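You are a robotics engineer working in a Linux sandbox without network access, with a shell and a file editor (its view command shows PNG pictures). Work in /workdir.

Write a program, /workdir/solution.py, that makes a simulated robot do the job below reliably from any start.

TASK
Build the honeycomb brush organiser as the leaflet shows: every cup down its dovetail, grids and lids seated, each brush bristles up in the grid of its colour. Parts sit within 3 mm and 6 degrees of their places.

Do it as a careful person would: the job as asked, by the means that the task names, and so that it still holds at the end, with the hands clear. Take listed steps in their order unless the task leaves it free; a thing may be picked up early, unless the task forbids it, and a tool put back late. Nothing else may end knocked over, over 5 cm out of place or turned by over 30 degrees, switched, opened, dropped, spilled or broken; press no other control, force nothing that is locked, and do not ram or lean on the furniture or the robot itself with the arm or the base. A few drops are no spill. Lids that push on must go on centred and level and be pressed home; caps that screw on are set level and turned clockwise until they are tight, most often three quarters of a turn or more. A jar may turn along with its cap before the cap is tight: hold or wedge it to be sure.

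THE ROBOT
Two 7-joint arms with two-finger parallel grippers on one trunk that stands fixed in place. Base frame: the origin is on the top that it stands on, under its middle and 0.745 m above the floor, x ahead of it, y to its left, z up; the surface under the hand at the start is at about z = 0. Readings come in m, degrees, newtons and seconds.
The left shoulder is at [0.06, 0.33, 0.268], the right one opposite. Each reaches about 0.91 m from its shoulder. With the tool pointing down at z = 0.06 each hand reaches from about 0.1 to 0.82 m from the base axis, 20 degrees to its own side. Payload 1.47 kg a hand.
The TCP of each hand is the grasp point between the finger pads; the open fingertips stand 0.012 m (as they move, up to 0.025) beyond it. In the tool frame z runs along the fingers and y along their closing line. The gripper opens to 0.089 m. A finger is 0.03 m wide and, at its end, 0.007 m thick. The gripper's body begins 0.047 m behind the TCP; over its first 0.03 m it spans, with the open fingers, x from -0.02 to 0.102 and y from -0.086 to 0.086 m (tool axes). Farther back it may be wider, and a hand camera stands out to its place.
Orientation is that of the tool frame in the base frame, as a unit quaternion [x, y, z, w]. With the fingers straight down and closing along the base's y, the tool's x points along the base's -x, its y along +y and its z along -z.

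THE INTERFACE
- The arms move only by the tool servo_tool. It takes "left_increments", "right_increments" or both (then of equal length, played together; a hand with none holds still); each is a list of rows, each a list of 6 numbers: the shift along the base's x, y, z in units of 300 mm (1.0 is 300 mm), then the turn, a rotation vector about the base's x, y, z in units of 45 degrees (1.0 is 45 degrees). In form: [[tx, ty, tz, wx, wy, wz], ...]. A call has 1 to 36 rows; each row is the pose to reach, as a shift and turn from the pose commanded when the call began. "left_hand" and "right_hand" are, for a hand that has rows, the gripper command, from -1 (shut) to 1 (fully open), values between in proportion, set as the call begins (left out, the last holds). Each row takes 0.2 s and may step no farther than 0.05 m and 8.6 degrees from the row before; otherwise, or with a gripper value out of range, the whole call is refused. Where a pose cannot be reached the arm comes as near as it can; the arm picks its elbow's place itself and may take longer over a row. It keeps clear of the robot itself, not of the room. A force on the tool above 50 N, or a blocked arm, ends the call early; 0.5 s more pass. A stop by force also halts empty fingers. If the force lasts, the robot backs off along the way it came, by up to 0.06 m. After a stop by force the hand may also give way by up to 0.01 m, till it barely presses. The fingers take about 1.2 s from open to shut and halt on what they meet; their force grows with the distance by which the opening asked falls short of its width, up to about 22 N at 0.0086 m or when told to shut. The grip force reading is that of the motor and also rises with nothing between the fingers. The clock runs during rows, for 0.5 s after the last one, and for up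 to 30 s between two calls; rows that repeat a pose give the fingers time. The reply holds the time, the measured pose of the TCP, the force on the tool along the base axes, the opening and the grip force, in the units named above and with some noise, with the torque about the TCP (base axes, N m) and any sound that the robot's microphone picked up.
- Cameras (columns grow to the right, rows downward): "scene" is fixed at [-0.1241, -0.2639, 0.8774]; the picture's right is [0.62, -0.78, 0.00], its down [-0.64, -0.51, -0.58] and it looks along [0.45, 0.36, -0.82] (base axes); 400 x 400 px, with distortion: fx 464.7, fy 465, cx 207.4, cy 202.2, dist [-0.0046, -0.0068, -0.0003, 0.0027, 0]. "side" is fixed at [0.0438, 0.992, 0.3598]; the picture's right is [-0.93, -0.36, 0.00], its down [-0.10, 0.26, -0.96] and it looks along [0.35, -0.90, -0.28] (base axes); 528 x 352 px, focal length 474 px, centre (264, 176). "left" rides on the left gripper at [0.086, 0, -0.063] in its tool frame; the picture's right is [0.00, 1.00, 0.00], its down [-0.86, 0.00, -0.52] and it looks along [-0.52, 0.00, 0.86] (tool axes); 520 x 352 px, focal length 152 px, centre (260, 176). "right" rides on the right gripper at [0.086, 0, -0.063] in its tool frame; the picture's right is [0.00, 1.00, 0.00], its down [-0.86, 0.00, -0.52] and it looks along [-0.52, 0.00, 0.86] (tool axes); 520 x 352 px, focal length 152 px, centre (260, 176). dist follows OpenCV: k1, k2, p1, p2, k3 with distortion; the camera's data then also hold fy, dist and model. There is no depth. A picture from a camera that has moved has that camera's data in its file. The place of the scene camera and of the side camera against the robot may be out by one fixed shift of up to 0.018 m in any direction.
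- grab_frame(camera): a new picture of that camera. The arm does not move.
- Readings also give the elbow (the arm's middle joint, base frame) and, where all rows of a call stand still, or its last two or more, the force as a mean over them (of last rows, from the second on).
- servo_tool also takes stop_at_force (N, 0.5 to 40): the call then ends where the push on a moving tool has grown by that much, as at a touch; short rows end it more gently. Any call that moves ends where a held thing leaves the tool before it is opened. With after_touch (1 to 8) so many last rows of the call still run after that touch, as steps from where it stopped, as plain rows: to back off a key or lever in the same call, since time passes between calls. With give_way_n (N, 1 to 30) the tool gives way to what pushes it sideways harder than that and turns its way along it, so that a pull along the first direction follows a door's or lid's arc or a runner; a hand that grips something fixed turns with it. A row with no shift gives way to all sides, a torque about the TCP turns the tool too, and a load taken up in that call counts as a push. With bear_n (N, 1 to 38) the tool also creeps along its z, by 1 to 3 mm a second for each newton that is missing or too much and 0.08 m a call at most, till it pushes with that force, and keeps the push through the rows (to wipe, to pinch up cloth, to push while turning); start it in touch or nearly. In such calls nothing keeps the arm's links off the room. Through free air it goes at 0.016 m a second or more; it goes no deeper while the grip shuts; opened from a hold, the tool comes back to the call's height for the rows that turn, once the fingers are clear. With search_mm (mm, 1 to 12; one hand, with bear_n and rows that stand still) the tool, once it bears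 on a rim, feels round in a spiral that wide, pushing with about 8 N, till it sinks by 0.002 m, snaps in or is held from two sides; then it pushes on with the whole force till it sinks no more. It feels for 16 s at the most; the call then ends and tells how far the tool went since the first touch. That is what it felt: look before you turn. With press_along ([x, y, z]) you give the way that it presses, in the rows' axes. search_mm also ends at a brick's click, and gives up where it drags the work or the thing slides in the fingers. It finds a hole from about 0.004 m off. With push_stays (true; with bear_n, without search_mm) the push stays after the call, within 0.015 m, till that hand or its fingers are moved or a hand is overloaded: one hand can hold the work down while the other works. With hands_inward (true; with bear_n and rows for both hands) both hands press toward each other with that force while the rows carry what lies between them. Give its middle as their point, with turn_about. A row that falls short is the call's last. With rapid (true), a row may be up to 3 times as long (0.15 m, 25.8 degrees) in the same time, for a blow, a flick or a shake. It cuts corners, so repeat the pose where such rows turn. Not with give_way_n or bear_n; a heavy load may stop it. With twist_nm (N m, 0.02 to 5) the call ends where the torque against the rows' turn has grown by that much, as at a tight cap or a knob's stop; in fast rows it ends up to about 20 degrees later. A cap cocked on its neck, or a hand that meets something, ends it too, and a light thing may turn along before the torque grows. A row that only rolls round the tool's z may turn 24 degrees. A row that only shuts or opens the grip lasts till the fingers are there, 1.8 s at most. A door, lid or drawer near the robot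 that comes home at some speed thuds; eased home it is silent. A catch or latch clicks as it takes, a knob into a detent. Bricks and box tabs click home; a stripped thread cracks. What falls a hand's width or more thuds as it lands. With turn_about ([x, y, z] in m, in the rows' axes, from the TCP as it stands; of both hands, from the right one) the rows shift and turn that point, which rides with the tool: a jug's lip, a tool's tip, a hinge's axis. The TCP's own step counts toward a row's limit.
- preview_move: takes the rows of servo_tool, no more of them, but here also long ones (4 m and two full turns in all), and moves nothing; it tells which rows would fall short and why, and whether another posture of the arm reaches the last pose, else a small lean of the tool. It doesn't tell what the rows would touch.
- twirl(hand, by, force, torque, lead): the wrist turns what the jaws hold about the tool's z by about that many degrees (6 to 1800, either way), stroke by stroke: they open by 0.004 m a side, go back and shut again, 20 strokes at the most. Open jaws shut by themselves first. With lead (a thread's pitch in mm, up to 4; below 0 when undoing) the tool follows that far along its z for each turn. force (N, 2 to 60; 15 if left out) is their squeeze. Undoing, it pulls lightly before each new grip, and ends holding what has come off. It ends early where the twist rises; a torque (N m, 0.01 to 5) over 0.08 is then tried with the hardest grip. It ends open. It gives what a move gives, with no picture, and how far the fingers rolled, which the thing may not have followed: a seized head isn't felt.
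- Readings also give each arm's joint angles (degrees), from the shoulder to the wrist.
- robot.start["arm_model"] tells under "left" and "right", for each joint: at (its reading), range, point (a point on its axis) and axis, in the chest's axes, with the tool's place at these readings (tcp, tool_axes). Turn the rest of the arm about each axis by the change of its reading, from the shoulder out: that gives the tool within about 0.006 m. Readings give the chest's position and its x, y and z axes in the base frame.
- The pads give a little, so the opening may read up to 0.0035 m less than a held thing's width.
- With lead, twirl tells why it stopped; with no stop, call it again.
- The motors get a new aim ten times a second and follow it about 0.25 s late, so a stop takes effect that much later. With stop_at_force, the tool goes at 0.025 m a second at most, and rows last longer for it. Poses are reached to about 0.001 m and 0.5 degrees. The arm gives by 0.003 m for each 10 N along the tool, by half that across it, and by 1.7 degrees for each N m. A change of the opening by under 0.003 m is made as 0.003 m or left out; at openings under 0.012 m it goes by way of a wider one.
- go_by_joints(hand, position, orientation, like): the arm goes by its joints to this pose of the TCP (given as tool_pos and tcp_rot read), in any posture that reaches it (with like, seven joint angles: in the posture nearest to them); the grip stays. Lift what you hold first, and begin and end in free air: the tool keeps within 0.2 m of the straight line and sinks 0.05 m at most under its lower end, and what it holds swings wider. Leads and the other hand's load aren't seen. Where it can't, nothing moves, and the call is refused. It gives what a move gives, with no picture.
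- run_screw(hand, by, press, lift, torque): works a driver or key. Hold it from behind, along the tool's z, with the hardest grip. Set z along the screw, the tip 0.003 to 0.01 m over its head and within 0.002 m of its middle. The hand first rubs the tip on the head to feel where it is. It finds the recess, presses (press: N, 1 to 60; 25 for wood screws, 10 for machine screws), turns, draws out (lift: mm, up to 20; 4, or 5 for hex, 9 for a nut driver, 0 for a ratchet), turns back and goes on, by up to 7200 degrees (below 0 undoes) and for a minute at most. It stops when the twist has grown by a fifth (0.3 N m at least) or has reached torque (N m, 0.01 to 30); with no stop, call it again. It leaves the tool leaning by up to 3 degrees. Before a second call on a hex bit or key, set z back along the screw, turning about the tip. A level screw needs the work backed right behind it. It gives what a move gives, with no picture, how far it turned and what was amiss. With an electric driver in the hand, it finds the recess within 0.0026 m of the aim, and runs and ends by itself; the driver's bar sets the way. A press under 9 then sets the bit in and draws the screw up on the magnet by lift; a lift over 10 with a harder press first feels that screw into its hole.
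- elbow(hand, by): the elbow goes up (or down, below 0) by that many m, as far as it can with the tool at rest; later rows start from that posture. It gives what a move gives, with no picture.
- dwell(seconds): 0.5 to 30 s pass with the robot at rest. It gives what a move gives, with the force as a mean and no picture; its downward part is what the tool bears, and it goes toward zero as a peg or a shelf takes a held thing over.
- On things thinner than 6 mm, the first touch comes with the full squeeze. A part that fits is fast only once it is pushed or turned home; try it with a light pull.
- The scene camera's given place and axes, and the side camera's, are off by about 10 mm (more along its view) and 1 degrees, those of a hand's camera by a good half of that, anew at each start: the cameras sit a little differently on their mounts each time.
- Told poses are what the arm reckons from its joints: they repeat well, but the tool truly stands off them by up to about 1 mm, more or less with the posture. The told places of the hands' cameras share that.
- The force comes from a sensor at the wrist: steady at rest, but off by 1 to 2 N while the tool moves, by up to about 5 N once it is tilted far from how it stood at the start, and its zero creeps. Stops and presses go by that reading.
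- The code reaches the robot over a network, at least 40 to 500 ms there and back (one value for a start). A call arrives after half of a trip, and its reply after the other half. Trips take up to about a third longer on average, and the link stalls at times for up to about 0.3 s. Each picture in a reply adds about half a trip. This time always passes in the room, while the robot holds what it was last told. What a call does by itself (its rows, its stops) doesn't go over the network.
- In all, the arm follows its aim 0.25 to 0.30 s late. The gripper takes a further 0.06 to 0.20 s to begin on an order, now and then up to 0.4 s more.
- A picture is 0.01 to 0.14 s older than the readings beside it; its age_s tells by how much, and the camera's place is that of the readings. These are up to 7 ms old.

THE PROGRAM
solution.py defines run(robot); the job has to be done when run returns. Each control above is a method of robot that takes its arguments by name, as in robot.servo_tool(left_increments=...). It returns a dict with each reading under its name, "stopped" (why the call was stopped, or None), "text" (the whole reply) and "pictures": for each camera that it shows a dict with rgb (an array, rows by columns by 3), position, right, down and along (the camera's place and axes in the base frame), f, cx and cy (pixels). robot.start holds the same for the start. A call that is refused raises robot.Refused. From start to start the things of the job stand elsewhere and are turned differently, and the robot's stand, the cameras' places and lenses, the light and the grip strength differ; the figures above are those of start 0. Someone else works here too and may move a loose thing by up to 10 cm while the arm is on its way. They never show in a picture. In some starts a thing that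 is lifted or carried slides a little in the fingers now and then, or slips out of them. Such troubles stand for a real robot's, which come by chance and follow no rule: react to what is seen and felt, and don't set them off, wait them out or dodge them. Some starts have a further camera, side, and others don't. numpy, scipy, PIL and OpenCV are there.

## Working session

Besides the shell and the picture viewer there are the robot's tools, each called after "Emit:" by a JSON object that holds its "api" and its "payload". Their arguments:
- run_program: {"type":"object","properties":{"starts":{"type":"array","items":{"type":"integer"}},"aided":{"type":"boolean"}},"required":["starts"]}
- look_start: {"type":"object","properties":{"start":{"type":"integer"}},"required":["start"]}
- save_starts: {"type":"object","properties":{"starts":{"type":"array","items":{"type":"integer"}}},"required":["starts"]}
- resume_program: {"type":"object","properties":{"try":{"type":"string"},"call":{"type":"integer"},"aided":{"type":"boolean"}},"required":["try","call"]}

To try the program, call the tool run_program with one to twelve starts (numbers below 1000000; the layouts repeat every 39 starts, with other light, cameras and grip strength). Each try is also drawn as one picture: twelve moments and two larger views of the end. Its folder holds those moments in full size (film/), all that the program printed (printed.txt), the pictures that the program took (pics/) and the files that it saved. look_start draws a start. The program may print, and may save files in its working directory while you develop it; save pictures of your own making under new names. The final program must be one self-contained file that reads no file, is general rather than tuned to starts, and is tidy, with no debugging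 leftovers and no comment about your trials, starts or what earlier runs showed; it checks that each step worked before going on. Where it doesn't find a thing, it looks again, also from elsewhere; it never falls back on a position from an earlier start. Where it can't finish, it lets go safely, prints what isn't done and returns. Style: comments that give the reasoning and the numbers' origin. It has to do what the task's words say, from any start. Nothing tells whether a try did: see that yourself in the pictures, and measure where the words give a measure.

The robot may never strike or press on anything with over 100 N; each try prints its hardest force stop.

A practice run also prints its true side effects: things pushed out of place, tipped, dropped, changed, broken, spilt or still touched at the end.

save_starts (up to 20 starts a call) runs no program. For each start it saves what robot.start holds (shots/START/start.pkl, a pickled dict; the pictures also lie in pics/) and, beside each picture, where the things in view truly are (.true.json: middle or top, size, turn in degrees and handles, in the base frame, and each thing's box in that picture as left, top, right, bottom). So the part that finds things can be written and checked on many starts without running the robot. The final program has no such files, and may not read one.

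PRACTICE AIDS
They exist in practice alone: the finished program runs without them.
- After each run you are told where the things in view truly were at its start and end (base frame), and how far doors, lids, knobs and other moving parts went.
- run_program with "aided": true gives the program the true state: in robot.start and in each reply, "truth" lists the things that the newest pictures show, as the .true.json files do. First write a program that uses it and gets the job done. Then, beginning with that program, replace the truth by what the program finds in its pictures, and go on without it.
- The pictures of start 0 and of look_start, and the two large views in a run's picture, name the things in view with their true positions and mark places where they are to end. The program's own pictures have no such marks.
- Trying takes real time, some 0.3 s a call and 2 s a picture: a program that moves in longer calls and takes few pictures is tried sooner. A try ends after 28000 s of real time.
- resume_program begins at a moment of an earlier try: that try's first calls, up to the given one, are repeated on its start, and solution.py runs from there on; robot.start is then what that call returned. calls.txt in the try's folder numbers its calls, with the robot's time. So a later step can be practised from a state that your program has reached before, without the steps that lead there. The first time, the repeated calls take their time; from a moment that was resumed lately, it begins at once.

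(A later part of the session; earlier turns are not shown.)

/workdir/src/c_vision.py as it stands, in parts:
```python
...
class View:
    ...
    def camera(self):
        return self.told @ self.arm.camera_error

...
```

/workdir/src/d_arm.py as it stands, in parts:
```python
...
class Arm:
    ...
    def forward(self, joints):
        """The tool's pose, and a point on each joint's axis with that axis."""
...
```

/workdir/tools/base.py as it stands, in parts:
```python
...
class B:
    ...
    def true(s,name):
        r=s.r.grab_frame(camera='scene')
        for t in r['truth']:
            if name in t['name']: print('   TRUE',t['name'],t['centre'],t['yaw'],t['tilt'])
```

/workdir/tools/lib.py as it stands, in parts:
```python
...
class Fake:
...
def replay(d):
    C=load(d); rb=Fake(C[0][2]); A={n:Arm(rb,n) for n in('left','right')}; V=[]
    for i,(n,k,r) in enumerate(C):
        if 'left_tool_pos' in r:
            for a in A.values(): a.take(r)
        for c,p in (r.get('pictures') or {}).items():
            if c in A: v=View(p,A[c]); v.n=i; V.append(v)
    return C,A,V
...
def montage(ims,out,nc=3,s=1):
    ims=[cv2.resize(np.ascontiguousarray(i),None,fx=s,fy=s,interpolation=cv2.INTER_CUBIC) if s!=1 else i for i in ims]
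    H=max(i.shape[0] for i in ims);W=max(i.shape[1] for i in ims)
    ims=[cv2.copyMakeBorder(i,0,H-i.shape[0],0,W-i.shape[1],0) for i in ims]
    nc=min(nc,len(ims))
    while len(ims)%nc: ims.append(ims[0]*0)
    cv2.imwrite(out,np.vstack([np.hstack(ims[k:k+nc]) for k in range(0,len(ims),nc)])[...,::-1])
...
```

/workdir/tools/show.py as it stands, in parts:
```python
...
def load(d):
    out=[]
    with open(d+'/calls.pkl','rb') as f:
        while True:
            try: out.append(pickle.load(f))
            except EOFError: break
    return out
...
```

```bash
cd /workdir && cat src/e_finding.py src/f_world.py
```

```text
# ----------------------------------------------------------------------------
# Finding the stand, and on it the true place of a hand's camera.
# ----------------------------------------------------------------------------
STAND = SHAPES["stand"]
HUB_MARKS = STAND.marks[STAND.marks[:, 2] > HUB_TOP - 1e-4]
SIXTH_TURNS = [rotation((0, 0, yaw)) for yaw in range(0, 60, 10)]
FOUND = 0.55    # support of true fits lies above 0.65, that of false ones below 0.45


def like_turn(place, model, period=60):
    """Of a symmetric thing's equal poses, the one turned most like the model."""
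    turn = bearing(place[:3, :3].T @ model[:3, 0])
    return place @ spin(z=turn - wrap(turn, period))


def find_stand(views, middle, radius, others=(), slack=(8, 8, 8, 1, 1, 8)):
    """The stand within radius of middle, or None. By default it may seem sunk or aslant, as it
    does to a camera that is not yet calibrated."""
    places = lattice((-radius, -radius, 0), (radius, radius, 0), 0.0025) + (*middle[:2], 0)
    scores, turns = search(lambda view, turn: HUB_MARKS, SIXTH_TURNS, places, views, 1.0)
    fits = [refine(STAND, pose(places[k], SIXTH_TURNS[turns[k]]), views, others, slack, WIDE + NARROW)
            for k in peaks(scores, places, 0.015, 2 + int(radius / 0.02))]
    return max((fit for fit in fits if fit.support > FOUND and fit.seen > 30), key=lambda fit: fit.support, default=None)


def calibrate(arm, sightings, stand, stand_slack):
    """Find how the camera sits on its mount from (view, the stand's pose by that view alone).

    Gives the fit of the stand, which may shift and turn on the table by about stand_slack.
    """
    slack = np.array([6, 6, 6, 0.7, 0.7, 0.7, stand_slack, stand_slack, stand_slack])   # the mounts' stated scatter
    corners = np.array([(*corner, z) for corner in hexagon(FLAT)[::2] for z in (PLATE_TOP, HUB_TOP)])
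    seen = [apply(inverse(view.camera) @ like_turn(place, stand), corners) for view, place in sightings]
    views = [view for view, _ in sightings]

    def moved(x):
        return stand @ nudge((x[6], x[7], 0, 0, 0, x[8]))

    def misfit(x):
        gaps = [apply(view.told @ nudge(x), points) - apply(moved(x), corners) for view, points in zip(views, seen)]
        return np.concatenate([np.ravel(gaps) / 0.002, x / slack])

    # First make the single sightings agree, which brings the edges within reach; then fit the edges.
    rough = optimize.least_squares(misfit, np.zeros(9), loss="soft_l1").x
    for spans in (WIDE, NARROW):
        arm.camera_error = nudge(rough)
        terms = [(view, view.visible_edges(STAND, moved(rough)),
                  lambda x, told=view.told: inverse(told @ nudge(rough + x)) @ moved(rough + x)) for view in views]
        rough = rough + adjust(terms, slack, spans)
    arm.camera_error = nudge(rough)
    return judge(STAND, moved(rough), views)


# ----------------------------------------------------------------------------
# Finding the other things.
# ----------------------------------------------------------------------------
def nearest(views, point, most, within=0.42):
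    """The views that have point in the picture from close by."""
    ranked = sorted(views, key=lambda view: -view.nearness(point))
    return [view for view in ranked if np.linalg.norm(view.camera[:3, 3] - point) < within
            and view.colour_votes(point, "white")][:most]


def find_leaflet(views):
    """The leaflet leans back by 30 degrees on an easel, somewhere along the back of the table."""
    shape, places = SHAPES["leaflet"], lattice((0.42, 0.0, 0), (0.6, 0.44, 0), 0.004)
    turns = [rotation((0, 0, yaw)) @ rotation((0, 30, 0)) for yaw in range(-14, 15, 2)]
    scores, best = search(lambda view, turn: shape.marks[::2], turns, places, views)
    k = scores.argmax()
    fit = refine(shape, pose(places[k], turns[best[k]]), views, slack=(3, 3, 1, 0.3, 0.5, 1), pivot=(0, 0, 0))
    return fit if fit.support > 0.35 else None      # its thin lines bear less than a body's edges


def attitudes(tilts, step, rolls):
    """Turns that tilt a thing's axis by each of tilts, toward all sides, step degrees apart."""
    return [rotation((0, 0, side)) @ rotation((0, tilt, 0)) @ rotation((0, 0, roll)) for tilt in tilts
            for side in np.linspace(0, 360, max(1, round(360 * np.sin(np.radians(tilt)) / step)), endpoint=False)
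            for roll in rolls]


def ways_to_rest(kind, fallen):
    """How a cup or cover may lie: the height of a point on its axis, the heights above the table at
    which that point may be, the part's turns, and colours that have to show near that point."""
    paint = SHAPES[kind].paint
    standing = attitudes((0, 14), 14, range(0, 60, 10))     # one foot on the board's edge tilts a part
    if kind in CUPS:
        height = CUP_HEIGHT[kind]
        if fallen:
            ball = UP * height / 2 + 0.015 * np.vstack([np.eye(3), -np.eye(3)])
            turns = attitudes((30, 45, 60, 75, 90), 10, (0, 30))
            return height / 2, np.arange(0.026, 0.058, 0.004), turns, {COLOUR[kind]: ball}
        return height, [height + 0.001, height + 0.007], standing, paint
    if fallen:
        turns = attitudes((0, 15, 30, 50, 70, 90), 16, range(0, 60, 15))
        return LID_TOP, np.arange(0.012, 0.125, 0.004), turns, {"warm": [UP * 0.019], COLOUR[kind]: 0.4 * paint[COLOUR[kind]]}
    return LID_TOP, np.arange(0.012, 0.025, 0.004), standing, paint


def colour_share(views, points, colour):
    """How much of points (places by points by 3) has the colour, over the views that show them."""
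    agree, total = 0.0, 0.05
    for view in views:
        votes, near = view.colour_votes(points, colour), view.nearness(points[:, 0])
        agree, total = agree + (votes > 0).mean(axis=1) * near, total + (votes != 0).mean(axis=1) * near
    return agree / total


def likeness(kind, place, views, others):
    """How well the worst of a part's colours shows where it should; 1 if none of it is in sight."""
    shares = []
    for colour, points in SHAPES[kind].paint.items():
        points = apply(place, points)
        votes = np.concatenate([view.colour_votes(points, colour)[view.shows(points, others)] for view in views])
        shares.append(((votes > 0).sum() + 0.5) / ((votes != 0).sum() + 0.5))
    return min(shares)


def fitting_shape(kind):
    """Loose cups are fitted without their rail, whose side is judged afterwards."""
    return PLAIN_CUPS.get(kind, SHAPES[kind])


def guesses(kind, fallen, views, low, high, is_taken, most):
    """Rough poses at which the pictures suggest a cup or cover of this kind, the likeliest first."""
    shape, (anchor, heights, turns, paint) = fitting_shape(kind), ways_to_rest(kind, fallen)
    step = 0.004 if fallen and kind in CUPS else 0.003
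    cells = {}
    for height in heights:
        places = lattice((*low, height), (*high, height), step)
        for colour, points in paint.items():
            places = places[colour_share(views, places[:, None] + points - UP * anchor, colour) > 0.45]
        for place in places[~is_taken(places)]:
            cells.setdefault(tuple(place // 0.07), []).append(place)
    found = []
    # Which edges are in sight, and where an outline runs, is worked out once for each cell of places.
    for places in map(np.array, cells.values()):
        middle = places.mean(axis=0)

        def marks_for(view, turn):
            eye = turn.T @ (view.camera[:3, 3] - middle) + UP * anchor
            marks = shape.edges(eye)
            marks = marks[np.abs(marks[:, 2] - anchor) < (0.03 if kind in CUPS and not fallen else 0.07)]
            return marks[~shape.hides(eye, marks[:, :3])] - (0, 0, anchor, 0, 0, 0, 0)

        scores, best = search(marks_for, turns, places, nearest(views, middle, 4))
        found += [(scores[k], *places[k], best[k]) for k in peaks(scores, places, 0.012, 3)]
    found = np.array(found).reshape(-1, 5)
    return [pose(found[k, 1:4], turns[int(found[k, 4])]) @ shift(z=-anchor)
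            for k in peaks(found[:, 0], found[:, 1:4], 0.012, most)]


def brush_guesses(kind, fallen, views, low, high, is_taken, most):
    """The same for a brush: a straight rod of the handle's colour that runs into a ferrule."""
    anchor, colour = 0.085, COLOUR[kind]
    axes = np.array([turn[:, 2] for turn in attitudes(range(0, 101, 5) if fallen else [0], 5, [0])])
    found = [np.zeros((0, 7))]
    for height in np.arange(0.005, 0.13, 0.003) if fallen else [anchor + BOARD_TOP]:
        places = lattice((*low, height), (*high, height), 0.003 if fallen else 0.002)
        places = places[colour_share(views, places[:, None], colour) > (0.6 if fallen else 0.4)]
        places = places[~is_taken(places)]
        above_table = axes[np.minimum(height - axes[:, 2] * anchor, height + axes[:, 2] * 0.07) > -0.002]
        for some in np.array_split(places, len(places) * len(above_table) // 30000 + 1):
            rods = np.hstack([np.repeat(some, len(above_table), axis=0), np.tile(above_table, (len(some), 1))])
            for along, shade in ((-0.02, colour), (0.018, colour), (np.mean(FERRULE) - anchor, "warm")):
                rods = rods[colour_share(views, (rods[:, :3] + along * rods[:, 3:])[:, None], shade) > 0.4]
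            score, total = np.zeros(len(rods)), np.full(len(rods), 2.0)
            for view in views if len(rods) else ():
                aside = np.cross(rods[:, 3:], rods[:, :3] - view.camera[:3, 3])
                aside *= BRUSH_RADII[kind][0] / np.linalg.norm(aside, axis=1, keepdims=True)
                marks = np.stack([np.column_stack([along * rods[:, 3:] + side * aside, rods[:, 3:], np.ones(len(rods))])
                                  for along in np.linspace(-0.03, 0.05, 8) for side in (-1, 1)], axis=1)
                agreement, weight = sweep(view, marks, rods[:, :3], 1.0)
                score, total = score + agreement * view.nearness(rods[:, :3]), total + weight * view.nearness(rods[:, :3])
            found.append(np.column_stack([score / total, rods]))
    found = np.vstack(found)
    return [pose(found[k, 1:4], turn_onto(UP, found[k, 4:])) @ shift(z=-anchor)
            for k in peaks(found[:, 0], found[:, 1:4], 0.012, most)]


def look_alikes(kind, place):
    """Poses that a rough search cannot tell from place."""
    if kind in CUPS:
        ends = (np.eye(4), shift(z=CUP_HEIGHT[kind]) @ spin(x=180))
        return [place @ end @ spin(z=roll) for end in ends for roll in range(0, 60, 15 if 40 < tilt_of(place) < 140 else 60)]
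    return [place, place @ spin(z=60)] if "grid" in kind else [place]


def best_fit(kind, place, views, others):
    """The best of the look-alikes; a toppled cup more likely leans mouth up, which settles a near tie."""
    shape = fitting_shape(kind)
    views = nearest(views, apply(place, shape.middle), 6)
    fits = [refine(shape, alike, views, others) for alike in look_alikes(kind, place)]
    fit = max(fits, key=lambda fit: fit.support + 0.02 * fit.pose[2, 2])
    fit = refine(shape, fit.pose, views, others, spans=NARROW)
    fit.likeness = likeness(kind, fit.pose, views, others) if views else 0
    return fit


def rail_votes(kind, place, view, others):
    """For each of a cup's six sides, how much the picture speaks for the rail being there.

    Edges that a rail would show count for it where they are found, and against it where not.
    """
    votes = []
    for side in range(0, 360, 60):
        trial = place @ spin(z=side)
        fit = judge(RAIL_ALONE, trial, [view], [(PLAIN_CUPS[kind], place), *others])
        votes.append((fit.support - 0.35) * fit.seen)
    return np.array(votes)


# ----------------------------------------------------------------------------
# What is where.
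# ----------------------------------------------------------------------------
DEBUG = False #DEV
KIT = {"black brush": 3, "purple brush": 3, "tall": 2, "low": 2, "medium": 2, "purple grid": 1, "black grid": 1, "lid": 4}
TABLE = (0.08, -0.46), (0.6, 0.82)      # the part of the table that the hands can work on


class Thing:
    def __init__(self, kind, place, shape=None):
        self.kind, self.pose, self.shape = kind, place, shape or SHAPES[kind]
        self.rail_votes = np.zeros(6)
        self.slot = None    # once it is built in

    @property
    def middle(self):
        return apply(self.pose, self.shape.middle)

    def fills(self, points):
        """Which points lie in the room that it takes up."""
        x, y, z = apply(inverse(self.pose), points).T
        if self.kind == "leaflet":
            return (x > -0.005) & (np.abs(y) < 0.22)
        radius = 0.012 if self.kind in BRUSHES else 0.032
        return (np.hypot(x, y) < radius) & (z > -0.003) & (z < 2 * self.shape.middle[2] + 0.002)

    def weigh_rail(self, views, others):
        """Add what the views say about the rail, and turn the cup's x axis to the likeliest side."""
        self.rail_votes += sum(rail_votes(self.kind, self.pose, view, others) for view in views)
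        side = self.rail_votes.argmax()
        self.pose, self.rail_votes = self.pose @ spin(z=60 * side), np.roll(self.rail_votes, -side)


class World:
    def __init__(self):
        self.things = []
        self.stand = self.rack = None

    def add(self, kind, place, shape=None):
        self.things.append(Thing(kind, place, shape))
        return self.things[-1]

    def of_kind(self, *kinds):
        return [thing for thing in self.things if thing.kind in kinds]

    def bodies(self, *but):
        return [(thing.shape, thing.pose) for thing in self.things if thing not in but]

    def missing(self, kind):
        return KIT[kind] - len(self.of_kind(kind))

    def is_taken(self, points):
        return np.any([thing.fills(points) for thing in self.things if thing.kind != "rack"], axis=0)

    def seek(self, views, low=TABLE[0], high=TABLE[1]):
        """Look in the views for all parts that are missing: first standing, then fallen."""
        known, fits = list(self.things), {kind: [] for kind in KIT}
        # A weak fit is taken only once no fallen part explains the pictures better.
        for (fallen, enough), kind in itertools.product(((False, 0.55), (True, 0.42)), KIT):
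            if not self.missing(kind):
                continue
            guess = brush_guesses if kind in BRUSHES else guesses
            for place in guess(kind, fallen, views, low, high, self.is_taken, 3 + 2 * self.missing(kind)):
                fits[kind].append(best_fit(kind, place, views, self.bodies()))
            if DEBUG: print(kind,fallen,' | '.join('%.2f %.2f %d'%(f.support,f.likeness,f.seen) for f in fits[kind])) #DEV
            for fit in sorted(fits[kind], key=lambda fit: -fit.support * np.sqrt(fit.likeness)):
                middle = apply(fit.pose, SHAPES[kind].middle)
                if (self.missing(kind) and fit.support > enough - 0.08 * (kind in BRUSHES) and fit.likeness > 0.45
                        and fit.seen > 25 and not self.is_taken(middle[None])[0]):
                    self.add(kind, fit.pose)
            self.place_rack()
        # Now that it is known what hides what, fit them once more.
        for thing in self.of_kind(*KIT):
            if thing not in known:
                near, others = nearest(views, thing.middle, 6), self.bodies(thing)
                thing.pose = refine(fitting_shape(thing.kind), thing.pose, near, others, spans=NARROW).pose
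                if thing.kind in CUPS:
                    thing.weigh_rail(near, others)

    def place_rack(self):
        """The rack is a block that stands 20 mm out round the brushes' feet."""
        feet = [thing.pose[:2, 3] for thing in self.of_kind(*BRUSHES) if thing.slot is None and tilt_of(thing.pose) < 10]
        if len(feet) >= 5:
            middle, size, yaw = cv2.minAreaRect(np.float32(feet))
            x, y = np.array(size) / 2 + 0.021
            self.rack = self.rack or self.add("rack", None, SHAPES["lid"])
            self.rack.pose = upright((*middle, 0), yaw)
            self.rack.shape = prism_shape(rectangle(-x, x, -y, y), 0, RACK_TOP, 0.005)
```

```bash
cd /workdir && cat tools/lib.py tools/x_survey.py tools/rec.py tools/show.py py
```

```text
import sys,glob,pickle,json,numpy as np,os
sys.path.insert(0,'/workdir/tools')
np.set_printoptions(precision=3,suppress=True,linewidth=200)
from show import load
for _f in sorted(glob.glob('/workdir/src/*.py')):
    exec(compile(open(_f).read(),_f,'exec'),globals())
class Fake:
    class Refused(Exception): pass
    def __init__(s,start): s.start=start
def replay(d):
    C=load(d); rb=Fake(C[0][2]); A={n:Arm(rb,n) for n in('left','right')}; V=[]
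    for i,(n,k,r) in enumerate(C):
        if 'left_tool_pos' in r:
            for a in A.values(): a.take(r)
        for c,p in (r.get('pictures') or {}).items():
            if c in A: v=View(p,A[c]); v.n=i; V.append(v)
    return C,A,V
def ray(v,px):
    c=v.camera; return c[:3,3],c[:3,:3]@np.array([*((np.array(px)-v.centre)/v.focal),1])
def tri(obs):
    M=np.zeros((3,3));b=np.zeros(3)
    for o,d in obs:
        d=d/np.linalg.norm(d);P=np.eye(3)-np.outer(d,d);M+=P;b+=P@o
    return np.linalg.solve(M,b)
def montage(ims,out,nc=3,s=1):
    ims=[cv2.resize(np.ascontiguousarray(i),None,fx=s,fy=s,interpolation=cv2.INTER_CUBIC) if s!=1 else i for i in ims]
    H=max(i.shape[0] for i in ims);W=max(i.shape[1] for i in ims)
    ims=[cv2.copyMakeBorder(i,0,H-i.shape[0],0,W-i.shape[1],0) for i in ims]
    nc=min(nc,len(ims))
    while len(ims)%nc: ims.append(ims[0]*0)
    cv2.imwrite(out,np.vstack([np.hstack(ims[k:k+nc]) for k in range(0,len(ims),nc)])[...,::-1])
def truth(start):
    return start['truth']
def draw(v,items,s=2,others=()):
    im=cv2.resize(v.rgb,None,fx=s,fy=s,interpolation=cv2.INTER_CUBIC)
    for k,(shape,T) in enumerate(items):
        m=v.visible_edges(shape,T,[o for o in items if o[1] is not T]+list(others))
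        px=(v.pixels(apply(inverse(v.camera)@T,m[:,:3]))+.5)*s-.5
        for p in px: cv2.circle(im,(int(p[0]*16),int(p[1]*16)),12,((255,0,0),(0,200,255),(255,255,0),(0,255,0))[k%4],-1,cv2.LINE_AA,4)
    return im
def survey(s,d=None,verbose=False):
    C,A,V=replay(d or f'runs/006_start{s}')
    S=np.array([t for t in C[0][2]['truth'] if 'stand' in t['name']][0]['centre'])*[1,1,0]
    stand=None
    for a in A.values():
        sg=[]
        for v in V:
            if v.arm is a and np.linalg.norm((v.camera[:3,3]-S)[:2])<.2:
                f=find_stand([v],S,.02)
                if f: sg.append((v,f.pose))
        first=stand is None
        if first: stand=upright(np.mean([p[:3,3] for _,p in sg],0)*[1,1,0],yaw_of(sg[0][1]))
        f=calibrate(a,sg,stand,10 if first else .7)
        if verbose: print(s,a.name,len(sg),'sup %.2f'%f.support,(f.pose[:3,3]-S)*1000,a.camera_error[:3,3]*1000,rotvec_of(a.camera_error))
        if first: stand=f.pose
    return C,A,V,stand
NAMES={'tall':'tall','medium':'medium','low':'low','lid':'lid','black brush grid':'black grid','purple brush grid':'purple grid','black eye':'black brush','purple cheek':'purple brush','stand':'stand'}
def kind_of(t): return [v for k,v in NAMES.items() if k in t['name']][0]
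def compare(W,tr,verbose=True):
    bad=0
    for t in tr:
        k=kind_of(t); c=[th for th in W.of_kind(k)]
        if not c: print('   MISSING',k); bad+=1; continue
        def cen(th): return apply(th.pose,(.003 if k in CUPS else 0,0,th.shape.middle[2]))
        th=min(c,key=lambda th:np.linalg.norm(cen(th)-t['centre'])); e=(cen(th)-t['centre'])*1000
        per={'lid':60,'stand':60}.get(k,120 if 'grid' in k else 360)
        dy=wrap(bearing(th.pose[:3,0])-t['yaw']-(180 if k in CUPS else 0),per) if k not in BRUSHES else 0
        flag=np.linalg.norm(e)>2.5 or abs(dy)>4 or abs(tilt_of(th.pose)-t['tilt'])>3
        bad+=flag
        if flag or verbose: print('  ','!!' if flag else '  ',k,e.round(1),'yaw %.0f tilt %.0f/%d'%(dy,tilt_of(th.pose),t['tilt']),th.rail_votes.round(0) if k in CUPS else '')
    return bad
def run(robot):
    L,R=Arm(robot,'left'),Arm(robot,'right')
    def go(a,T):
        q=min(list(a.postures(T))[:1],key=lambda q:np.abs(q-a.joints).max()); a.swing(T,q)
    def cam(eye,side,pitch):
        T=hand_pose((0,0,0),side,pitch); T[:3,3]=np.array(eye)-T[:3,:3]@MOUNT[:3,3]; return T
    def inward(a,p,off): return bearing(a.shoulder-np.array(p))+off
    S=np.array([t['centre'] for t in robot.start['truth'] if 'stand' in t['name']][0])*[1,1,0]
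    p=(.25,-.5,.33); go(R,hand_pose(p,inward(R,p,-35)))
    for a,off,pts in ((L,35,[(.40,.13),(.26,.20),(.42,.32),(.27,.42),(.42,.50),(.38,.67),(.21,.60)]),(R,-35,[(.36,-.22),(.21,-.15),(.38,-.05),(.22,.03),(.35,.14)])):
        for x,y in pts:
            go(a,cam((x,y,.30),inward(a,(x,y,0),off),15)); a.look()
        for rel,pitch,back in ((120,10,.02),(40,-25,.07),(-40,0,.05),(-120,-25,.09)):
            side=inward(a,S,180)+rel*np.sign(off)
            eye=S+heading(side)*back+UP*(.225 if pitch<-5 else .275 if pitch<5 else .29)
            T=cam(eye,side,pitch)
            if not list(a.postures(T)): print('no posture',a.name,rel); continue
            try: go(a,T); a.look()
            except Setback as e: print(e)
        p=(.25,.62,.33) if a is L else (.25,-.5,.33); go(a,hand_pose(p,inward(a,p,off)))


# ---- development only: record every call ----
import pickle as _pk, time as _tm, traceback as _tb
class _Rec:
    def __init__(s,robot):
        s._r=robot; s.start=robot.start; s.Refused=robot.Refused; s.f=open('calls.pkl','wb'); s.n=0; s.t=0; s.truth=None
        _pk.dump(('start',{},dict(robot.start,pictures={c:dict(p) for c,p in robot.start['pictures'].items()})),s.f)
    def __getattr__(s,name):
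        def call(**k):
            try: r=getattr(s._r,name)(**k)
            except s.Refused as e:
                _pk.dump((name,k,{'refused':str(e)}),s.f); s.f.flush(); print('   REFUSED',name,str(e)[:300]); raise
            s.n+=1; s.t=r.get('time',s.t); s.truth=r.get('truth',s.truth)
            _pk.dump((name,k,dict(r,pictures={c:dict(p) for c,p in (r.get('pictures') or {}).items()})),s.f); s.f.flush()
            if r.get('stopped') and 'as much as was asked' not in r['stopped']: print('   STOP',s.n,name,r['stopped'][:200])
            for l in r.get('text','').split('\n'):
                if 'sound' in l or 'heard' in l or 'thud' in l: print('   SOUND',s.n,l[:200])
            return r
        return call
_run=run
def run(robot):
    t=_tm.time(); c=_tm.process_time(); rec=_Rec(robot)
    global DEV; DEV=rec
    try: _run(rec)
    finally: print('calls',rec.n,'sim',rec.t,'real',round(_tm.time()-t),'cpu',round(_tm.process_time()-c))
import sys,pickle,numpy as np
def load(d):
    out=[]
    with open(d+'/calls.pkl','rb') as f:
        while True:
            try: out.append(pickle.load(f))
            except EOFError: break
    return out
if __name__=='__main__':
    np.set_printoptions(precision=3,suppress=True,linewidth=200)
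    C=load(sys.argv[1]); a,b=(int(sys.argv[2]),int(sys.argv[3])) if len(sys.argv)>3 else (0,len(C))
    for i,(n,k,r) in list(enumerate(C))[a:b]:
        if n=='grab_frame': print(i,n,k); continue
        kk={x:(np.round(v,3).tolist() if x in('position',) else np.round(v).astype(int).tolist() if x=='like' else (len(v),np.round(np.array(v[-1])*([300]*3+[45]*3),1).tolist()) if 'increments' in x else v) for x,v in k.items() if x!='orientation'}
        h=k.get('hand') or ('left' if 'left_increments' in k else 'right')
        if 'refused' in r: print(i,n,kk,'REFUSED',r['refused'][:200]); continue
        if h+'_tool_pos' not in r: print(i,n,kk,r.get('text','')[:200]); continue
        print(i,n,kk,'| t',r.get('time'),np.array(r[h+'_tool_pos']),'q',np.round(r[h+'_joint angles']).astype(int).tolist(),'F',r[h+'_wrist_force'],'gap',r[h+'_finger_gap'],(r.get('stopped') or '')[:60])
#!/bin/bash
cd /workdir; PYTHONPATH=$PYTHONPATH:/workdir/tools OMP_NUM_THREADS=1 OPENBLAS_NUM_THREADS=1 exec python "$@"
```

View /workdir/start0/pics/000_scene.png

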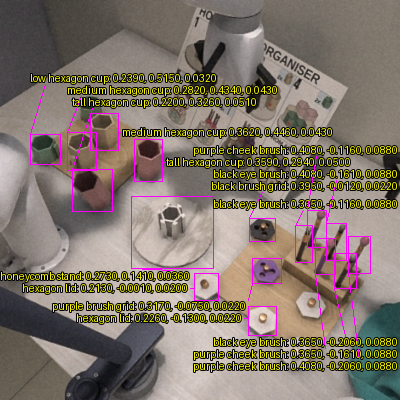

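View /workdir/start0/pics/000_side.png

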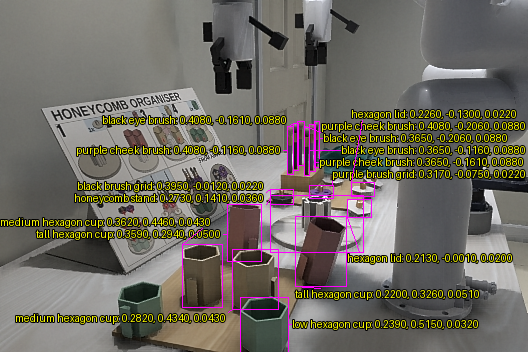

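```bash
cd /workdir && ls; ls runs; ls runs/006_start0 runs/006_start0/pics | head -60; cat tools/eng.py | head -120; cat shots/0/pics/000_scene.true.json | head -60
```

```text
pics
py
runs
shots
solution.py
src
start0
tools
v
003_start0
004_start2
005_start2
006_start0
006_start22
006_start4
006_start9
007_start9
008_start9
009_start9
010_start9
011_start2
runs/006_start0:
calls.pkl
calls.txt
film
film.png
pics
printed.txt
solution.py

runs/006_start0/pics:
000_left.json
000_left.png
000_right.json
000_right.png
000_scene.json
000_scene.png
000_side.json
000_side.png
003_left.json
003_left.png
006_left.json
006_left.png
008_left.json
008_left.png
010_left.json
010_left.png
013_left.json
013_left.png
015_left.json
015_left.png
017_left.json
017_left.png
020_left.json
020_left.png
022_left.json
022_left.png
025_left.json
025_left.png
027_left.json
027_left.png
031_right.json
031_right.png
033_right.json
033_right.png
035_right.json
035_right.png
037_right.json
037_right.png
040_right.json
040_right.png
043_right.json
043_right.png
045_right.json
045_right.png
048_right.json
048_right.png
050_right.json
050_right.png
# offline measuring bench
import sys,pickle,glob,time
exec(open('/workdir/src/a_geometry.py').read())
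def hexagon(ap):
    return np.array([heading(30+60*k)[:2] for k in range(6)])*ap/np.cos(np.pi/6)
def circle(r,n=24,c=(0,0)):
    return np.array([heading(360*k/n)[:2] for k in range(n)])*r+c
def rot2(poly,a): return np.asarray(poly)@rotation((0,0,a))[:2,:2].T
class Shape:
    def __init__(s): s.E=[];s.S=[];s.C=[]
    def line(s,a,b,n,w=1):
        a=np.array(a,float);b=np.array(b,float)
        for t in (np.arange(n)+1)/(n+1) if n<3 else np.linspace(.12,.88,n): s.E.append(np.r_[a+(b-a)*t,unit(b-a),w])
    def ring(s,poly,z,n,w=1):
        for a,b in zip(poly,np.roll(poly,-1,0)): s.line([*a,z],[*b,z],n,w)
    def circ(s,r,z,n,c=(0,0),w=1):
        for k in range(n):
            h=heading(360*k/n); s.E.append(np.r_[h*r+[c[0],c[1],z],heading(360*k/n+90),w])
    def posts(s,poly,z0,z1,n,w=1):
        for a in poly: s.line([*a,z0],[*a,z1],n,w)
    def solid(s,poly,z0,z1):
        poly=np.asarray(poly,float); P=[[0,0,1,-z1],[0,0,-1,z0]]; c=poly.mean(0)
        for a,b in zip(poly,np.roll(poly,-1,0)):
            n=unit([b[1]-a[1],a[0]-b[0]]); n*=np.sign(n@(a-c)); P.append([*n,0,-n@a])
        s.S.append(P)
    def done(s):
        s.E=np.array(s.E); m=max(map(len,s.S)); s.S=np.array([p+[p[0]]*(m-len(p)) for p in s.S],float); s.S[...,3]+=1e-4
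        return s
    def hides(s,eye,pts):
        a=s.S[...,:3]@eye+s.S[...,3]; b=np.einsum('nk,spk->nsp',pts,s.S[...,:3])+s.S[...,3]
        with np.errstate(all='ignore'): t=a/(a-b)
        enter=np.where(a>0,np.where(b>0,9,t),0).max(2); leave=np.where((a<=0)&(b>0),t,1).min(2)
        return (enter<leave).any(1)
    def samples(s,eye):
        E=[s.E]
        for (r0,z0,r1,z1,n,w) in s.C:
            for sg in(1,-1):
                for t in np.linspace(.1,.9,n):
                    r=r0+(r1-r0)*t
                    a=bearing(eye)+sg*np.degrees(np.arccos(min(1,r/np.hypot(*eye[:2]))))
                    E.append(np.r_[heading(a)*r+[0,0,z0+(z1-z0)*t],unit(heading(a)*(r1-r0)+UP*(z1-z0)),w][None])
        return np.vstack(E)
MOUNT=pose((0.086,0,-0.063),Rotation.from_matrix(np.array([[0,1,0],[-0.8555,0,-0.5178],[-0.5178,0,0.8555]]).T).as_matrix())
class View:
    def __init__(s,f):
        d=pickle.load(open(f,'rb')); p=d['pic']; s.d=d; s.hand=d['cam']; s.rgb=p['rgb']; s.name=f
        s.told=pose(p['position'],Rotation.from_matrix(np.array([p['right'],p['down'],p['along']]).T).as_matrix())
        s.f=p['f']; s.c=np.array([p['cx'],p['cy']])-.5
        s.im=cv2.GaussianBlur(np.log(s.rgb.astype(np.float32)+25),(0,0),.6)
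        st=d['state']; s.tool=pose(st[s.hand+'_tool_pos'],Rotation.from_quat(st[s.hand+'_tcp_rot']).as_matrix()); s.gap=st[s.hand+'_finger_gap']
        s.lin=cv2.GaussianBlur(s.rgb.astype(np.float32),(0,0),.6)
    def proj(s,P): return P[...,:2]/np.maximum(P[...,2:],1e-3)*s.f+s.c
    def match(s,E,T,R):
        P=apply(T,E[:,:3]); u=s.proj(P); t=s.proj(P+E[:,3:6]@T[:3,:3].T*1e-3)-u; L=np.linalg.norm(t,axis=1); t/=L[:,None]+1e-9; n=t[:,::-1]*[1,-1]
        o=np.arange(-R-1,R+1.01,.25)
        pr=0
        for k in(-1,0,1):
            g=(u+k*t)[:,None]+n[:,None]*o[:,None]
            pr=pr+cv2.remap(s.lin,g[...,0].astype('f4'),g[...,1].astype('f4'),cv2.INTER_CUBIC,borderMode=cv2.BORDER_REPLICATE)/3
        G=np.linalg.norm(pr[:,4:]-pr[:,:-4],axis=2); o=o[2:-2]
        pk=(G[:,1:-1]>=G[:,:-2])&(G[:,1:-1]>G[:,2:])
        sub=o[1:-1]+.125*(G[:,2:]-G[:,:-2])/np.maximum(2*G[:,1:-1]-G[:,:-2]-G[:,2:],1e-6)
        G=G[:,1:-1]; st=pk*G**2/(G**2+10**2)*np.exp(-.5*(o[1:-1]/(R*.5))**2)
        j=st.argmax(1); i=np.arange(len(u))
        ok=(u[:,0]>3)&(u[:,0]<516)&(u[:,1]>3)&(u[:,1]<290)&(P[:,2]>.01)&(L>.15)
        return n,(u*n).sum(1)+np.where(pk[i,j],sub[i,j],0),st[i,j]*ok*E[:,6]
def solve(terms,x0,prior,Rs=(6,4,3,2,2,1.5,1.5),verbose=False):
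    """terms(x)->list of (view,shape,cam_from_model)"""
    x=np.array(x0,float)
    for R in Rs:
        M=[]
        for v,sh,T in terms(x):
            eye=inverse(T)[:3,3]; E=sh.samples(eye); vis=~sh.hides(eye,E[:,:3]); n,d,w=v.match(E[vis],T,R); M.append((vis,n,d,w,eye))
        def res(x): return np.concatenate([(v.proj(apply(T,sh.samples(m[4])[m[0],:3]))*m[1]).sum(1)-m[2] for (v,sh,T),m in zip(terms(x),M)])
        w0=np.concatenate([m[3] for m in M]); r=res(x)
        J=np.array([(res(x+.01*e)-r)/.01 for e in np.eye(len(x))]).T
        dx=np.zeros(len(x)); Pm=np.diag(1/np.array(prior,float)**2)*.25
        for k in range(6):
            w=w0/(1+((r+J@dx)/(R*.2))**2)
            H=J.T@(J*w[:,None])+Pm; dx=-np.linalg.solve(H,J.T@(w*r)+Pm@(x-x0))
        x+=dx
    rr=r+J@dx
    if verbose: print('rms',np.sqrt((w*rr**2).sum()/w.sum()).round(3),'wsum',w.sum().round(),len(w))
    return x
def draw(items,out,sc=4,pad=25,cols=None):
    ims=[]
    for v,lst in items:
        im=cv2.resize(v.rgb[...,::-1],None,fx=sc,fy=sc,interpolation=cv2.INTER_CUBIC); UU=[]
        for sh,T in lst:
            eye=inverse(T)[:3,3]; E=sh.samples(eye); E=E[~sh.hides(eye,E[:,:3])]
            u=v.proj(apply(T,E[:,:3])); UU.append(u)
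            for q in (u+.5)*sc-.5: cv2.circle(im,tuple(np.round(np.clip(q,-9999,9999)*4).astype(int)),4,(0,255,255),-1,cv2.LINE_AA,2)
        u=np.vstack(UU); lo=np.clip(u.min(0)-pad,0,None).astype(int)*sc; hi=(u.max(0)+pad).astype(int)*sc
        ims.append(im[lo[1]:hi[1],lo[0]:hi[0]])
    H=max(i.shape[0] for i in ims);W=max(i.shape[1] for i in ims)
    ims=[cv2.copyMakeBorder(i,0,H-i.shape[0],0,W-i.shape[1],0) for i in ims]
    nc=cols or max(1,min(len(ims),2000//W))
    while len(ims)%nc: ims.append(ims[0]*0)
    cv2.imwrite(out,np.vstack([np.hstack(ims[k:k+nc]) for k in range(0,len(ims),nc)]))
import functools
@functools.lru_cache(64)
def hub(A=25.5,F=19.7,I=16.5,m=7.5,w=10.8,P=12,Rp=90,top=72):
    A,F,I,m,w,P,Rp,top=np.array([A,F,I,m,w,P,Rp,top])/1000
    s=Shape(); c=A*np.tan(np.pi/6)
    s.ring(hexagon(I),top,6); s.ring(hexagon(I),P,3,.3); s.circ(Rp,P,60,w=.5)
    s.solid(circle(Rp*1.0,12),0,P)
    for k in range(6):
        r=lambda p:rot2(p,60*k)
        q=r([(A,-c),(A,-m),(F,-w),(F,w),(A,m),(A,c)])
        for a,b,n in zip(q,q[1:],(2,2,6,2,2)): s.line([*a,top],[*b,top],n)
        s.posts(q[[1,4]],P,top,5,.5)
        s.solid(r([(I,-F*.577),(F,-F*.577),(F,F*.577),(I,F*.577)]),P,top)
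        s.solid(np.vstack([r([(F,w),(A,m),(A,c)]),rot2([(A,-m),(F,-w)],60*k+60)]),P,top)
    return s.done()
np.set_printoptions(precision=2,suppress=True,linewidth=170)
{"time_s": 0.0, "things": [{"name": "honeycomb stand", "centre": [0.273, 0.141, 0.036], "size": [0.18, 0.18, 0.072], "yaw": -90.0, "tilt": 0, "foot_top_z": [0.0, 0.072], "box": [131, 196, 213, 268]}, {"name": "tall hexagon cup", "centre": [0.22, 0.326, 0.051], "size": [0.057, 0.059, 0.092], "yaw": -122.0, "tilt": 14, "foot_top_z": [-0.003, 0.106], "box": [72, 169, 112, 211]}, {"name": "black brush grid", "centre": [0.395, -0.012, 0.022], "size": [0.051, 0.058, 0.027], "yaw": -156.0, "tilt": 0, "foot_top_z": [0.008, 0.035], "box": [249, 218, 275, 241]}, {"name": "black eye brush", "centre": [0.365, -0.116, 0.088], "size": [0.011, 0.011, 0.16], "yaw": -90.0, "tilt": 0, "foot_top_z": [0.008, 0.168], "box": [295, 225, 312, 262]}, {"name": "black eye brush", "centre": [0.408, -0.161, 0.088], "size": [0.011, 0.011, 0.16], "yaw": -90.0, "tilt": 0, "foot_top_z": [0.008, 0.168], "box": [326, 223, 346, 260]}, {"name": "black eye brush", "centre": [0.365, -0.206, 0.088], "size": [0.011, 0.011, 0.16], "yaw": -90.0, "tilt": 0, "foot_top_z": [0.008, 0.168], "box": [334, 253, 356, 288]}, {"name": "tall hexagon cup", "centre": [0.359, 0.294, 0.05], "size": [0.057, 0.059, 0.092], "yaw": -36.0, "tilt": 11, "foot_top_z": [-0.003, 0.103], "box": [134, 139, 162, 181]}, {"name": "purple brush grid", "centre": [0.317, -0.075, 0.022], "size": [0.051, 0.058, 0.027], "yaw": -90.0, "tilt": 0, "foot_top_z": [0.008, 0.035], "box": [252, 258, 281, 283]}, {"name": "purple cheek brush", "centre": [0.408, -0.116, 0.088], "size": [0.016, 0.016, 0.16], "yaw": -90.0, "tilt": 0, "foot_top_z": [0.008, 0.168], "box": [307, 210, 326, 247]}, {"name":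 "purple cheek brush", "centre": [0.365, -0.161, 0.088], "size": [0.016, 0.016, 0.16], "yaw": -90.0, "tilt": 0, "foot_top_z": [0.008, 0.168], "box": [315, 238, 335, 274]}, {"name": "purple cheek brush", "centre": [0.408, -0.206, 0.088], "size": [0.016, 0.016, 0.16], "yaw": -90.0, "tilt": 0, "foot_top_z": [0.008, 0.168], "box": [348, 236, 370, 273]}, {"name": "medium hexagon cup", "centre": [0.282, 0.434, 0.043], "size": [0.057, 0.059, 0.07], "yaw": 4.0, "tilt": 0, "foot_top_z": [0.008, 0.078], "box": [67, 132, 96, 170]}, {"name": "hexagon lid", "centre": [0.213, -0.001, 0.02], "size": [0.051, 0.058, 0.027], "yaw": 67.0, "tilt": 19, "foot_top_z": [-0.006, 0.045], "box": [194, 273, 218, 300]}, {"name": "medium hexagon cup", "centre": [0.362, 0.446, 0.043], "size": [0.057, 0.059, 0.07], "yaw": -88.0, "tilt": 0, "foot_top_z": [0.008, 0.078], "box": [90, 113, 118, 150]}, {"name": "hexagon lid", "centre": [0.226, -0.13, 0.022], "size": [0.051, 0.058, 0.027], "yaw": 59.0, "tilt": 0, "foot_top_z": [0.008, 0.035], "box": [248, 306, 276, 335]}, {"name": "low hexagon cup", "centre": [0.239, 0.515, 0.032], "size": [0.057, 0.059, 0.048], "yaw": 121.0, "tilt": 0, "foot_top_z": [0.008, 0.056], "box": [30, 134, 60, 164]}]}
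```

```bash
cd /workdir && cat > /tmp/t1.py <<'E'
from lib import *
st=pickle.load(open('shots/0/start.pkl','rb')); rb=Fake(st)
for n in('left','right'):
    a=Arm(rb,n); T,P,X=a.forward(a.joints); print(n,a.joints);print(np.hstack([P,X])); print(T[:3,3], st[n+'_elbow'])
out=[]
for s in range(39):
    st=pickle.load(open(f'shots/{s}/start.pkl','rb')); a=Arm(Fake(st),'left')
    tr=json.load(open(f'shots/{s}/pics/000_scene.true.json'))['things']
    t=[t for t in tr if 'stand' in t['name']][0]
    out.append('%d:(%.2f,%.2f) y%d r%.3f'%(s,*t['centre'][:2],t['yaw'],np.linalg.norm((a.shoulder-t['centre'])[:2])))
print('; '.join(out))
E
./py /tmp/t1.py; cat runs/011_start2/printed.txt | tail -20; cat runs/005_start2/printed.txt | tail -30
```

```text
left [  53.8   -9.9  -24.5  117.    -4.3   72.  -149. ]
[[ 0.06   0.33   0.268  0.     0.    -1.   ]
 [ 0.06   0.33   0.268  0.807  0.591  0.   ]
 [ 0.03   0.371  0.557  0.102 -0.139 -0.985]
 [ 0.075  0.346  0.565  0.493  0.867 -0.071]
 [ 0.378  0.171  0.533 -0.816  0.489  0.308]
 [ 0.378  0.171  0.533  0.514  0.858 -0.   ]
 [ 0.444  0.132  0.436 -0.001  0.001  1.   ]]
[0.444 0.132 0.286] [0.0761, 0.345, 0.5649]
right [  72.8  -44.1  -41.6  127.3  -27.6   88.8 -139.1]
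[[ 0.06  -0.33   0.268  0.     0.     1.   ]
 [ 0.06  -0.33   0.268 -0.955  0.295  0.   ]
 [-0.    -0.525  0.478 -0.205 -0.665  0.718]
 [ 0.041 -0.508  0.506 -0.574  0.676  0.462]
 [ 0.325 -0.31   0.567  0.755  0.655 -0.021]
 [ 0.325 -0.31   0.567 -0.655  0.755 -0.001]
 [ 0.382 -0.26   0.47   0.001 -0.001 -1.   ]]
[ 0.382 -0.26   0.32 ] [0.042, -0.5079, 0.506]
0:(0.27,0.14) y-90 r0.285; 1:(0.35,0.21) y3 r0.317; 2:(0.28,0.21) y173 r0.250; 3:(0.37,0.22) y9 r0.331; 4:(0.20,0.19) y173 r0.201; 5:(0.35,0.19) y57 r0.317; 6:(0.34,0.21) y-26 r0.309; 7:(0.28,0.24) y7 r0.244; 8:(0.37,0.13) y86 r0.369; 9:(0.21,0.19) y-170 r0.207; 10:(0.21,0.11) y168 r0.272; 11:(0.32,0.22) y-18 r0.283; 12:(0.30,0.30) y-90 r0.242; 13:(0.34,0.19) y9 r0.317; 14:(0.20,0.12) y-74 r0.255; 15:(0.31,0.20) y-177 r0.287; 16:(0.26,0.22) y-11 r0.224; 17:(0.23,0.08) y117 r0.303; 18:(0.38,0.19) y-85 r0.347; 19:(0.30,0.20) y-90 r0.273; 20:(0.29,0.20) y73 r0.262; 21:(0.29,0.21) y-89 r0.258; 22:(0.36,0.21) y90 r0.326; 23:(0.28,0.22) y-4 r0.243; 24:(0.27,0.28) y24 r0.219; 25:(0.30,0.20) y-90 r0.273; 26:(0.29,0.10) y-118 r0.330; 27:(0.30,0.20) y-90 r0.273; 28:(0.27,0.20) y148 r0.251; 29:(0.32,0.21) y170 r0.289; 30:(0.29,0.20) y-90 r0.265; 31:(0.33,0.16) y-167 r0.320; 32:(0.40,0.21) y92 r0.363; 33:(0.28,0.19) y42 r0.258; 34:(0.34,0.15) y-156 r0.332; 35:(0.28,0.22) y-107 r0.246; 36:(0.26,0.27) y90 r0.213; 37:(0.19,0.11) y-137 r0.258; 38:(0.31,0.14) y77 r0.314
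0 1 150 [-6, -11, 26, 124, -175, -66, -37] ["0.15 e robot's body", "0.15 e robot's body", "0.15 e robot's body"]
0 1 -150 [-2, -11, 24, 124, -175, -66, 24] ["0.14 e robot's body", "0.17 e robot's body", "0.17 e robot's body"]
0 1 -100 [-4, -11, 25, 124, -175, -66, 74] ["0.14 e robot's body", "0.14 e robot's body", "0.13 e robot's body"]
0 1 -50 [-7, -11, 27, 124, -174, -66, 123] ["0.15 e robot's body", "0.15 e robot's body", "0.14 e robot's body"]
35 1 0 [-16, -12, 34, 124, -172, -67, 170] ["0.14 e robot's body", "0.14 e robot's body", "0.14 e robot's body"]
35 1 50 [-13, -12, 33, 124, -173, -66, -139] ["0.13 e robot's body", "0.15 e robot's body", "0.13 e robot's body"]
35 1 100 [-17, -13, 35, 124, -172, -66, -90] ["0.14 e robot's body", "0.14 e robot's body", "0.16 e robot's body"]
35 1 150 [-18, -13, 37, 124, -172, -66, -41] ["0.15 e robot's body", "0.15 e robot's body", "0.14 e robot's body"]
35 1 -150 [-19, -13, 37, 124, -172, -66, 19] ["0.14 e robot's body", "0.17 e robot's body", "0.18 e robot's body"]
35 1 -100 [-17, -13, 36, 124, -172, -66, 70] ["0.14 e robot's body", "0.14 e robot's body", "0.14 e robot's body"]
35 1 -50 [-17, -13, 36, 124, -172, -66, 120] ["0.15 e robot's body", "0.15 e robot's body", "0.15 e robot's body"]
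   REFUSED go_by_joints it found no way there; nothing moved
-35 1 0 refused [  66.  -13.  -35.  124.  172.  -66. -170.]
-35 1 50 [66, -13, -34, 124, 172, -66, -120] ["0.12 e robot's body", "0.11 e robot's body", "0.12 e robot's body"]
-35 1 100 [62, -12, -32, 124, 173, -66, -71] ["0.14 e robot's body", "0.14 e robot's body", "0.15 e robot's body"]
-35 1 150 [64, -12, -33, 124, 173, -66, -20] ["0.15 e robot's body", "0.13 e robot's body", "0.15 e robot's body"]
-35 1 -150 [63, -12, -32, 124, 173, -66, 39] ["0.14 e robot's body", "0.15 e robot's body", "0.14 e robot's body"]
-35 1 -100 [60, -12, -30, 124, 174, -66, 88] ["0.14 e robot's body", "0.13 e robot's body", "0.15 e robot's body"]
-35 1 -50 [62, -12, -31, 124, 173, -66, 139] ["0.11 e robot's body", "0.11 e robot's body", "0.11 e robot's body"]
calls 154 sim 130.6 real 114 cpu 1
move r [0.2802 0.0504 0.2198] err [ 0.2  0.4 -0.2] [ 0.   0.  -0.1]  F [0.0, -0.2, -0.1] gap 0.0119 24.6 t 121.1 [  57   -5    2  124    0   61 -120] 
move r [0.2796 0.0497 0.2199] err [-0.4 -0.3 -0.1] [-0.1  0.   0.3]  F [-0.1, 0.0, 0.0] gap 0.0119 24.3 t 123.3 [  68  -21  -12  150   36   26 -154] 
move r [0.2802 0.0495 0.2204] err [ 0.2 -0.5  0.4] [-0.1 -0.1 -0.1]  F [0.1, 0.1, -0.2] gap 0.0119 24.0 t 126.3 [  63   22    6   91  -14  101 -110] 
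move r [ 0.3009 -0.0056  0.2149] err [-0.1  0.4 -0.1] [-0.1 -0.1  0.1]  F [0.1, 0.1, -0.2] gap 0.0119 23.8 t 129.6 [ 54 -12  -1 132   0  60 -66] 
go l [0.3    0.5004 0.2998] err [ 0.   0.4 -0.2] [ 0.  -0.3 -0. ]  F [0.0, 0.0, 0.0] gap 0.0662 0.1 t 134.0 [ -33  -37   -2  138   -1   79 -124] 
    want [ -35.  -37.    0.  137.    0.   79. -125.] dt 4.400000000000006
move r [0.3322 0.2056 0.2029] err [ 0.4 -0.6  0.9] [0.2 0.  0.1]  F [0.0, 0.0, 0.0] gap 0.0115 23.9 t 136.6 [ 62  26   2  86  -1  68 -50] 
move r [0.3315 0.2064 0.1444] err [-0.3  0.2  0.4] [0.2 0.  0.1]  F [0.1, -0.2, 0.1] gap 0.0115 23.9 t 138.9 [ 61  30   2  91  -1  60 -50] 
move r [0.3326 0.2066 0.1384] err [ 0.8  0.4 16.4] [0.2 0.  0.1] stopped in row 5 (right hand): the force on the tool changed by as much as was asked; the commanded pose now lies on the row's line, as far along as the tool got F [0.1, -0.4, 1.1] gap 0.0115 23.9 t 140.7 [ 61  30   2  91  -1  59 -50] ["stopped in row 5 (right hand): the force on the tool changed by as much as was asked; the commanded pose now lies on the row's line, as far along as the tool got"]
   TRUE purple brush grid [0.333, 0.207, 0.109] -4.0 0
move r [0.3322 0.2082 0.1342] err [ 0.4  2.  12.2] [ 0.4 -0.2 -0. ]  F [-2.4, -5.3, 16.9] gap 0.0115 23.7 t 143.2 [ 61  30   2  92  -1  58 -50] 
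   TRUE purple brush grid [0.333, 0.208, 0.108] -3.0 0
move r [0.3322 0.2081 0.1341] err [ 0.  -0.1 -0.1] [-0.  -0.   0.1]  F [0.0, -0.2, 0.2] gap 0.031 0.1 t 146.2 [ 61  30   2  92  -1  58 -50] 
move r [0.3306 0.2038 0.1497] err [ -1.2  -2.4 -12.3] [-0.7  0.   0.2]  F [0.1, -0.3, 0.2] gap 0.031 0.0 t 147.3 [ 61  29   3  91  -2  60 -49] 
move r [0.3555 0.1509 0.1425] err [ 0.3 -0.1  0.5] [ 0.  -0.  -0.2]  F [-0.1, -0.2, 0.3] gap 0.031 0.0 t 149.1 [ 57  23   2 102  -1  56 -54] 
   TRUE purple brush grid [0.333, 0.207, 0.109] -3.0 0
move r [0.332  0.2062 0.2614] err [ 0.2 -0.  -0.6] [-0. -0.  0.]  F [0.0, -0.2, 0.0] gap 0.031 0.0 t 151.7 [ 60  26   4  77  -2  77 -49] 
go r [ 0.4083 -0.065   0.2476] err [ 0.3  1.  -0.4] [0.  0.2 0.3]  F [-0.1, -0.2, 0.1] gap 0.031 0.0 t 154.2 [ 43  -7  -5 121  -1  66 -52] 
    want [ 37.  -7.   0. 121.   0.  66. -53.] dt 2.5
move r [ 0.4082 -0.0652  0.1981] err [0.2 0.8 0.1] [0.  0.2 0.3]  F [0.1, -0.2, 0.3] gap 0.031 0.0 t 156.5 [ 42  -4  -5 127   0  58 -53] 
move r [ 0.4072 -0.066   0.1475] err [-0.8  0.  -0.5] [-0.1  0.2  0.3]  F [0.0, -0.1, 0.1] gap 0.031 0.0 t 158.1 [ 42   0  -5 131   0  49 -53] 
move r [ 0.4072 -0.0661  0.1478] err [-0.8 -0.1 -0.2] [0.  0.2 0. ]  F [0.1, -0.3, 0.1] gap 0.0151 23.8 t 160.4 [ 42   0  -5 131   0  49 -53] 
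move r [ 0.4077 -0.0664  0.2687] err [-0.3 -0.4  0.7] [0.  0.2 0. ]  F [0.1, -0.1, 0.2] gap 0.0151 24.0 t 162.5 [ 41  -8  -4 118   0  69 -52] 
   TRUE purple cheek brush [0.408, -0.067, 0.209] -90.0 0
   TRUE purple cheek brush [0.365, -0.111, 0.088] -90.0 0
   TRUE purple cheek brush [0.408, -0.156, 0.088] -90.0 0
move r [0.2996 0.0507 0.3302] err [-0.4  0.7  0.2] [-0.1 -0.2  0.3]  F [0.1, -0.3, -0.2] gap 0.0151 24.0 t 166.2 [  54   -6    4  107    0   79 -123] 
move l [0.2995 0.4    0.2996] err [-0.5  0.  -0.4] [ 0.2 -0.2  0.1]  F [-0.1, 0.1, -0.1] gap 0.0662 0.0 t 167.4 [ -28  -47    8  143    6   84 -113] 
move l [0.2996 0.1175 0.2924] err [-0.4  0.1 -0.3] [-0.   0.2 -0.5]  F [2.8, -2.0, 1.1] gap 0.0662 0.1 t 175.3 [-47 -55  33 160  81 113  56] 
move r [0.3001 0.0501 0.3304] err [0.1 0.1 0.4] [ 0.   0.  -0.1]  F [0.1, -0.3, 0.2] gap 0.0151 23.8 t 178.0 [ 50  -6   7 106   1  79 -63] 
```

```bash
cd /workdir && cat > /tmp/t2.py <<'E'
from lib import *
C,A,V=replay('runs/006_start0')
R=[v for v in V if v.arm.name=='right']; L=[v for v in V if v.arm.name=='left']
montage([R[0].rgb,R[1].rgb,R[2].rgb,L[6].rgb,L[7].rgb,L[3].rgb],'v/a.png',3,1)
for v in (R[0],R[1],R[2],L[6],L[7],L[3]): print(v.camera[:3,3],v.camera[:3,2],v.camera[:3,0])
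E
./py /tmp/t2.py
```

```text
[ 0.296 -0.261  0.383] [ 0.518 -0.001 -0.856] [-0.001  1.    -0.002]
[ 0.359 -0.22   0.3  ] [ 0.269 -0.069 -0.961] [0.254 0.967 0.001]
[ 0.209 -0.15   0.299] [ 0.274  0.073 -0.959] [-0.265  0.964 -0.003]
[0.381 0.669 0.3  ] [ 0.04   0.273 -0.961] [-0.989  0.148  0.001]
[0.212 0.6   0.299] [-0.028  0.271 -0.962] [-0.995 -0.103  0.   ]
[0.421 0.318 0.3  ] [ 0.228  0.151 -0.962] [-0.553  0.833 -0.   ]
```

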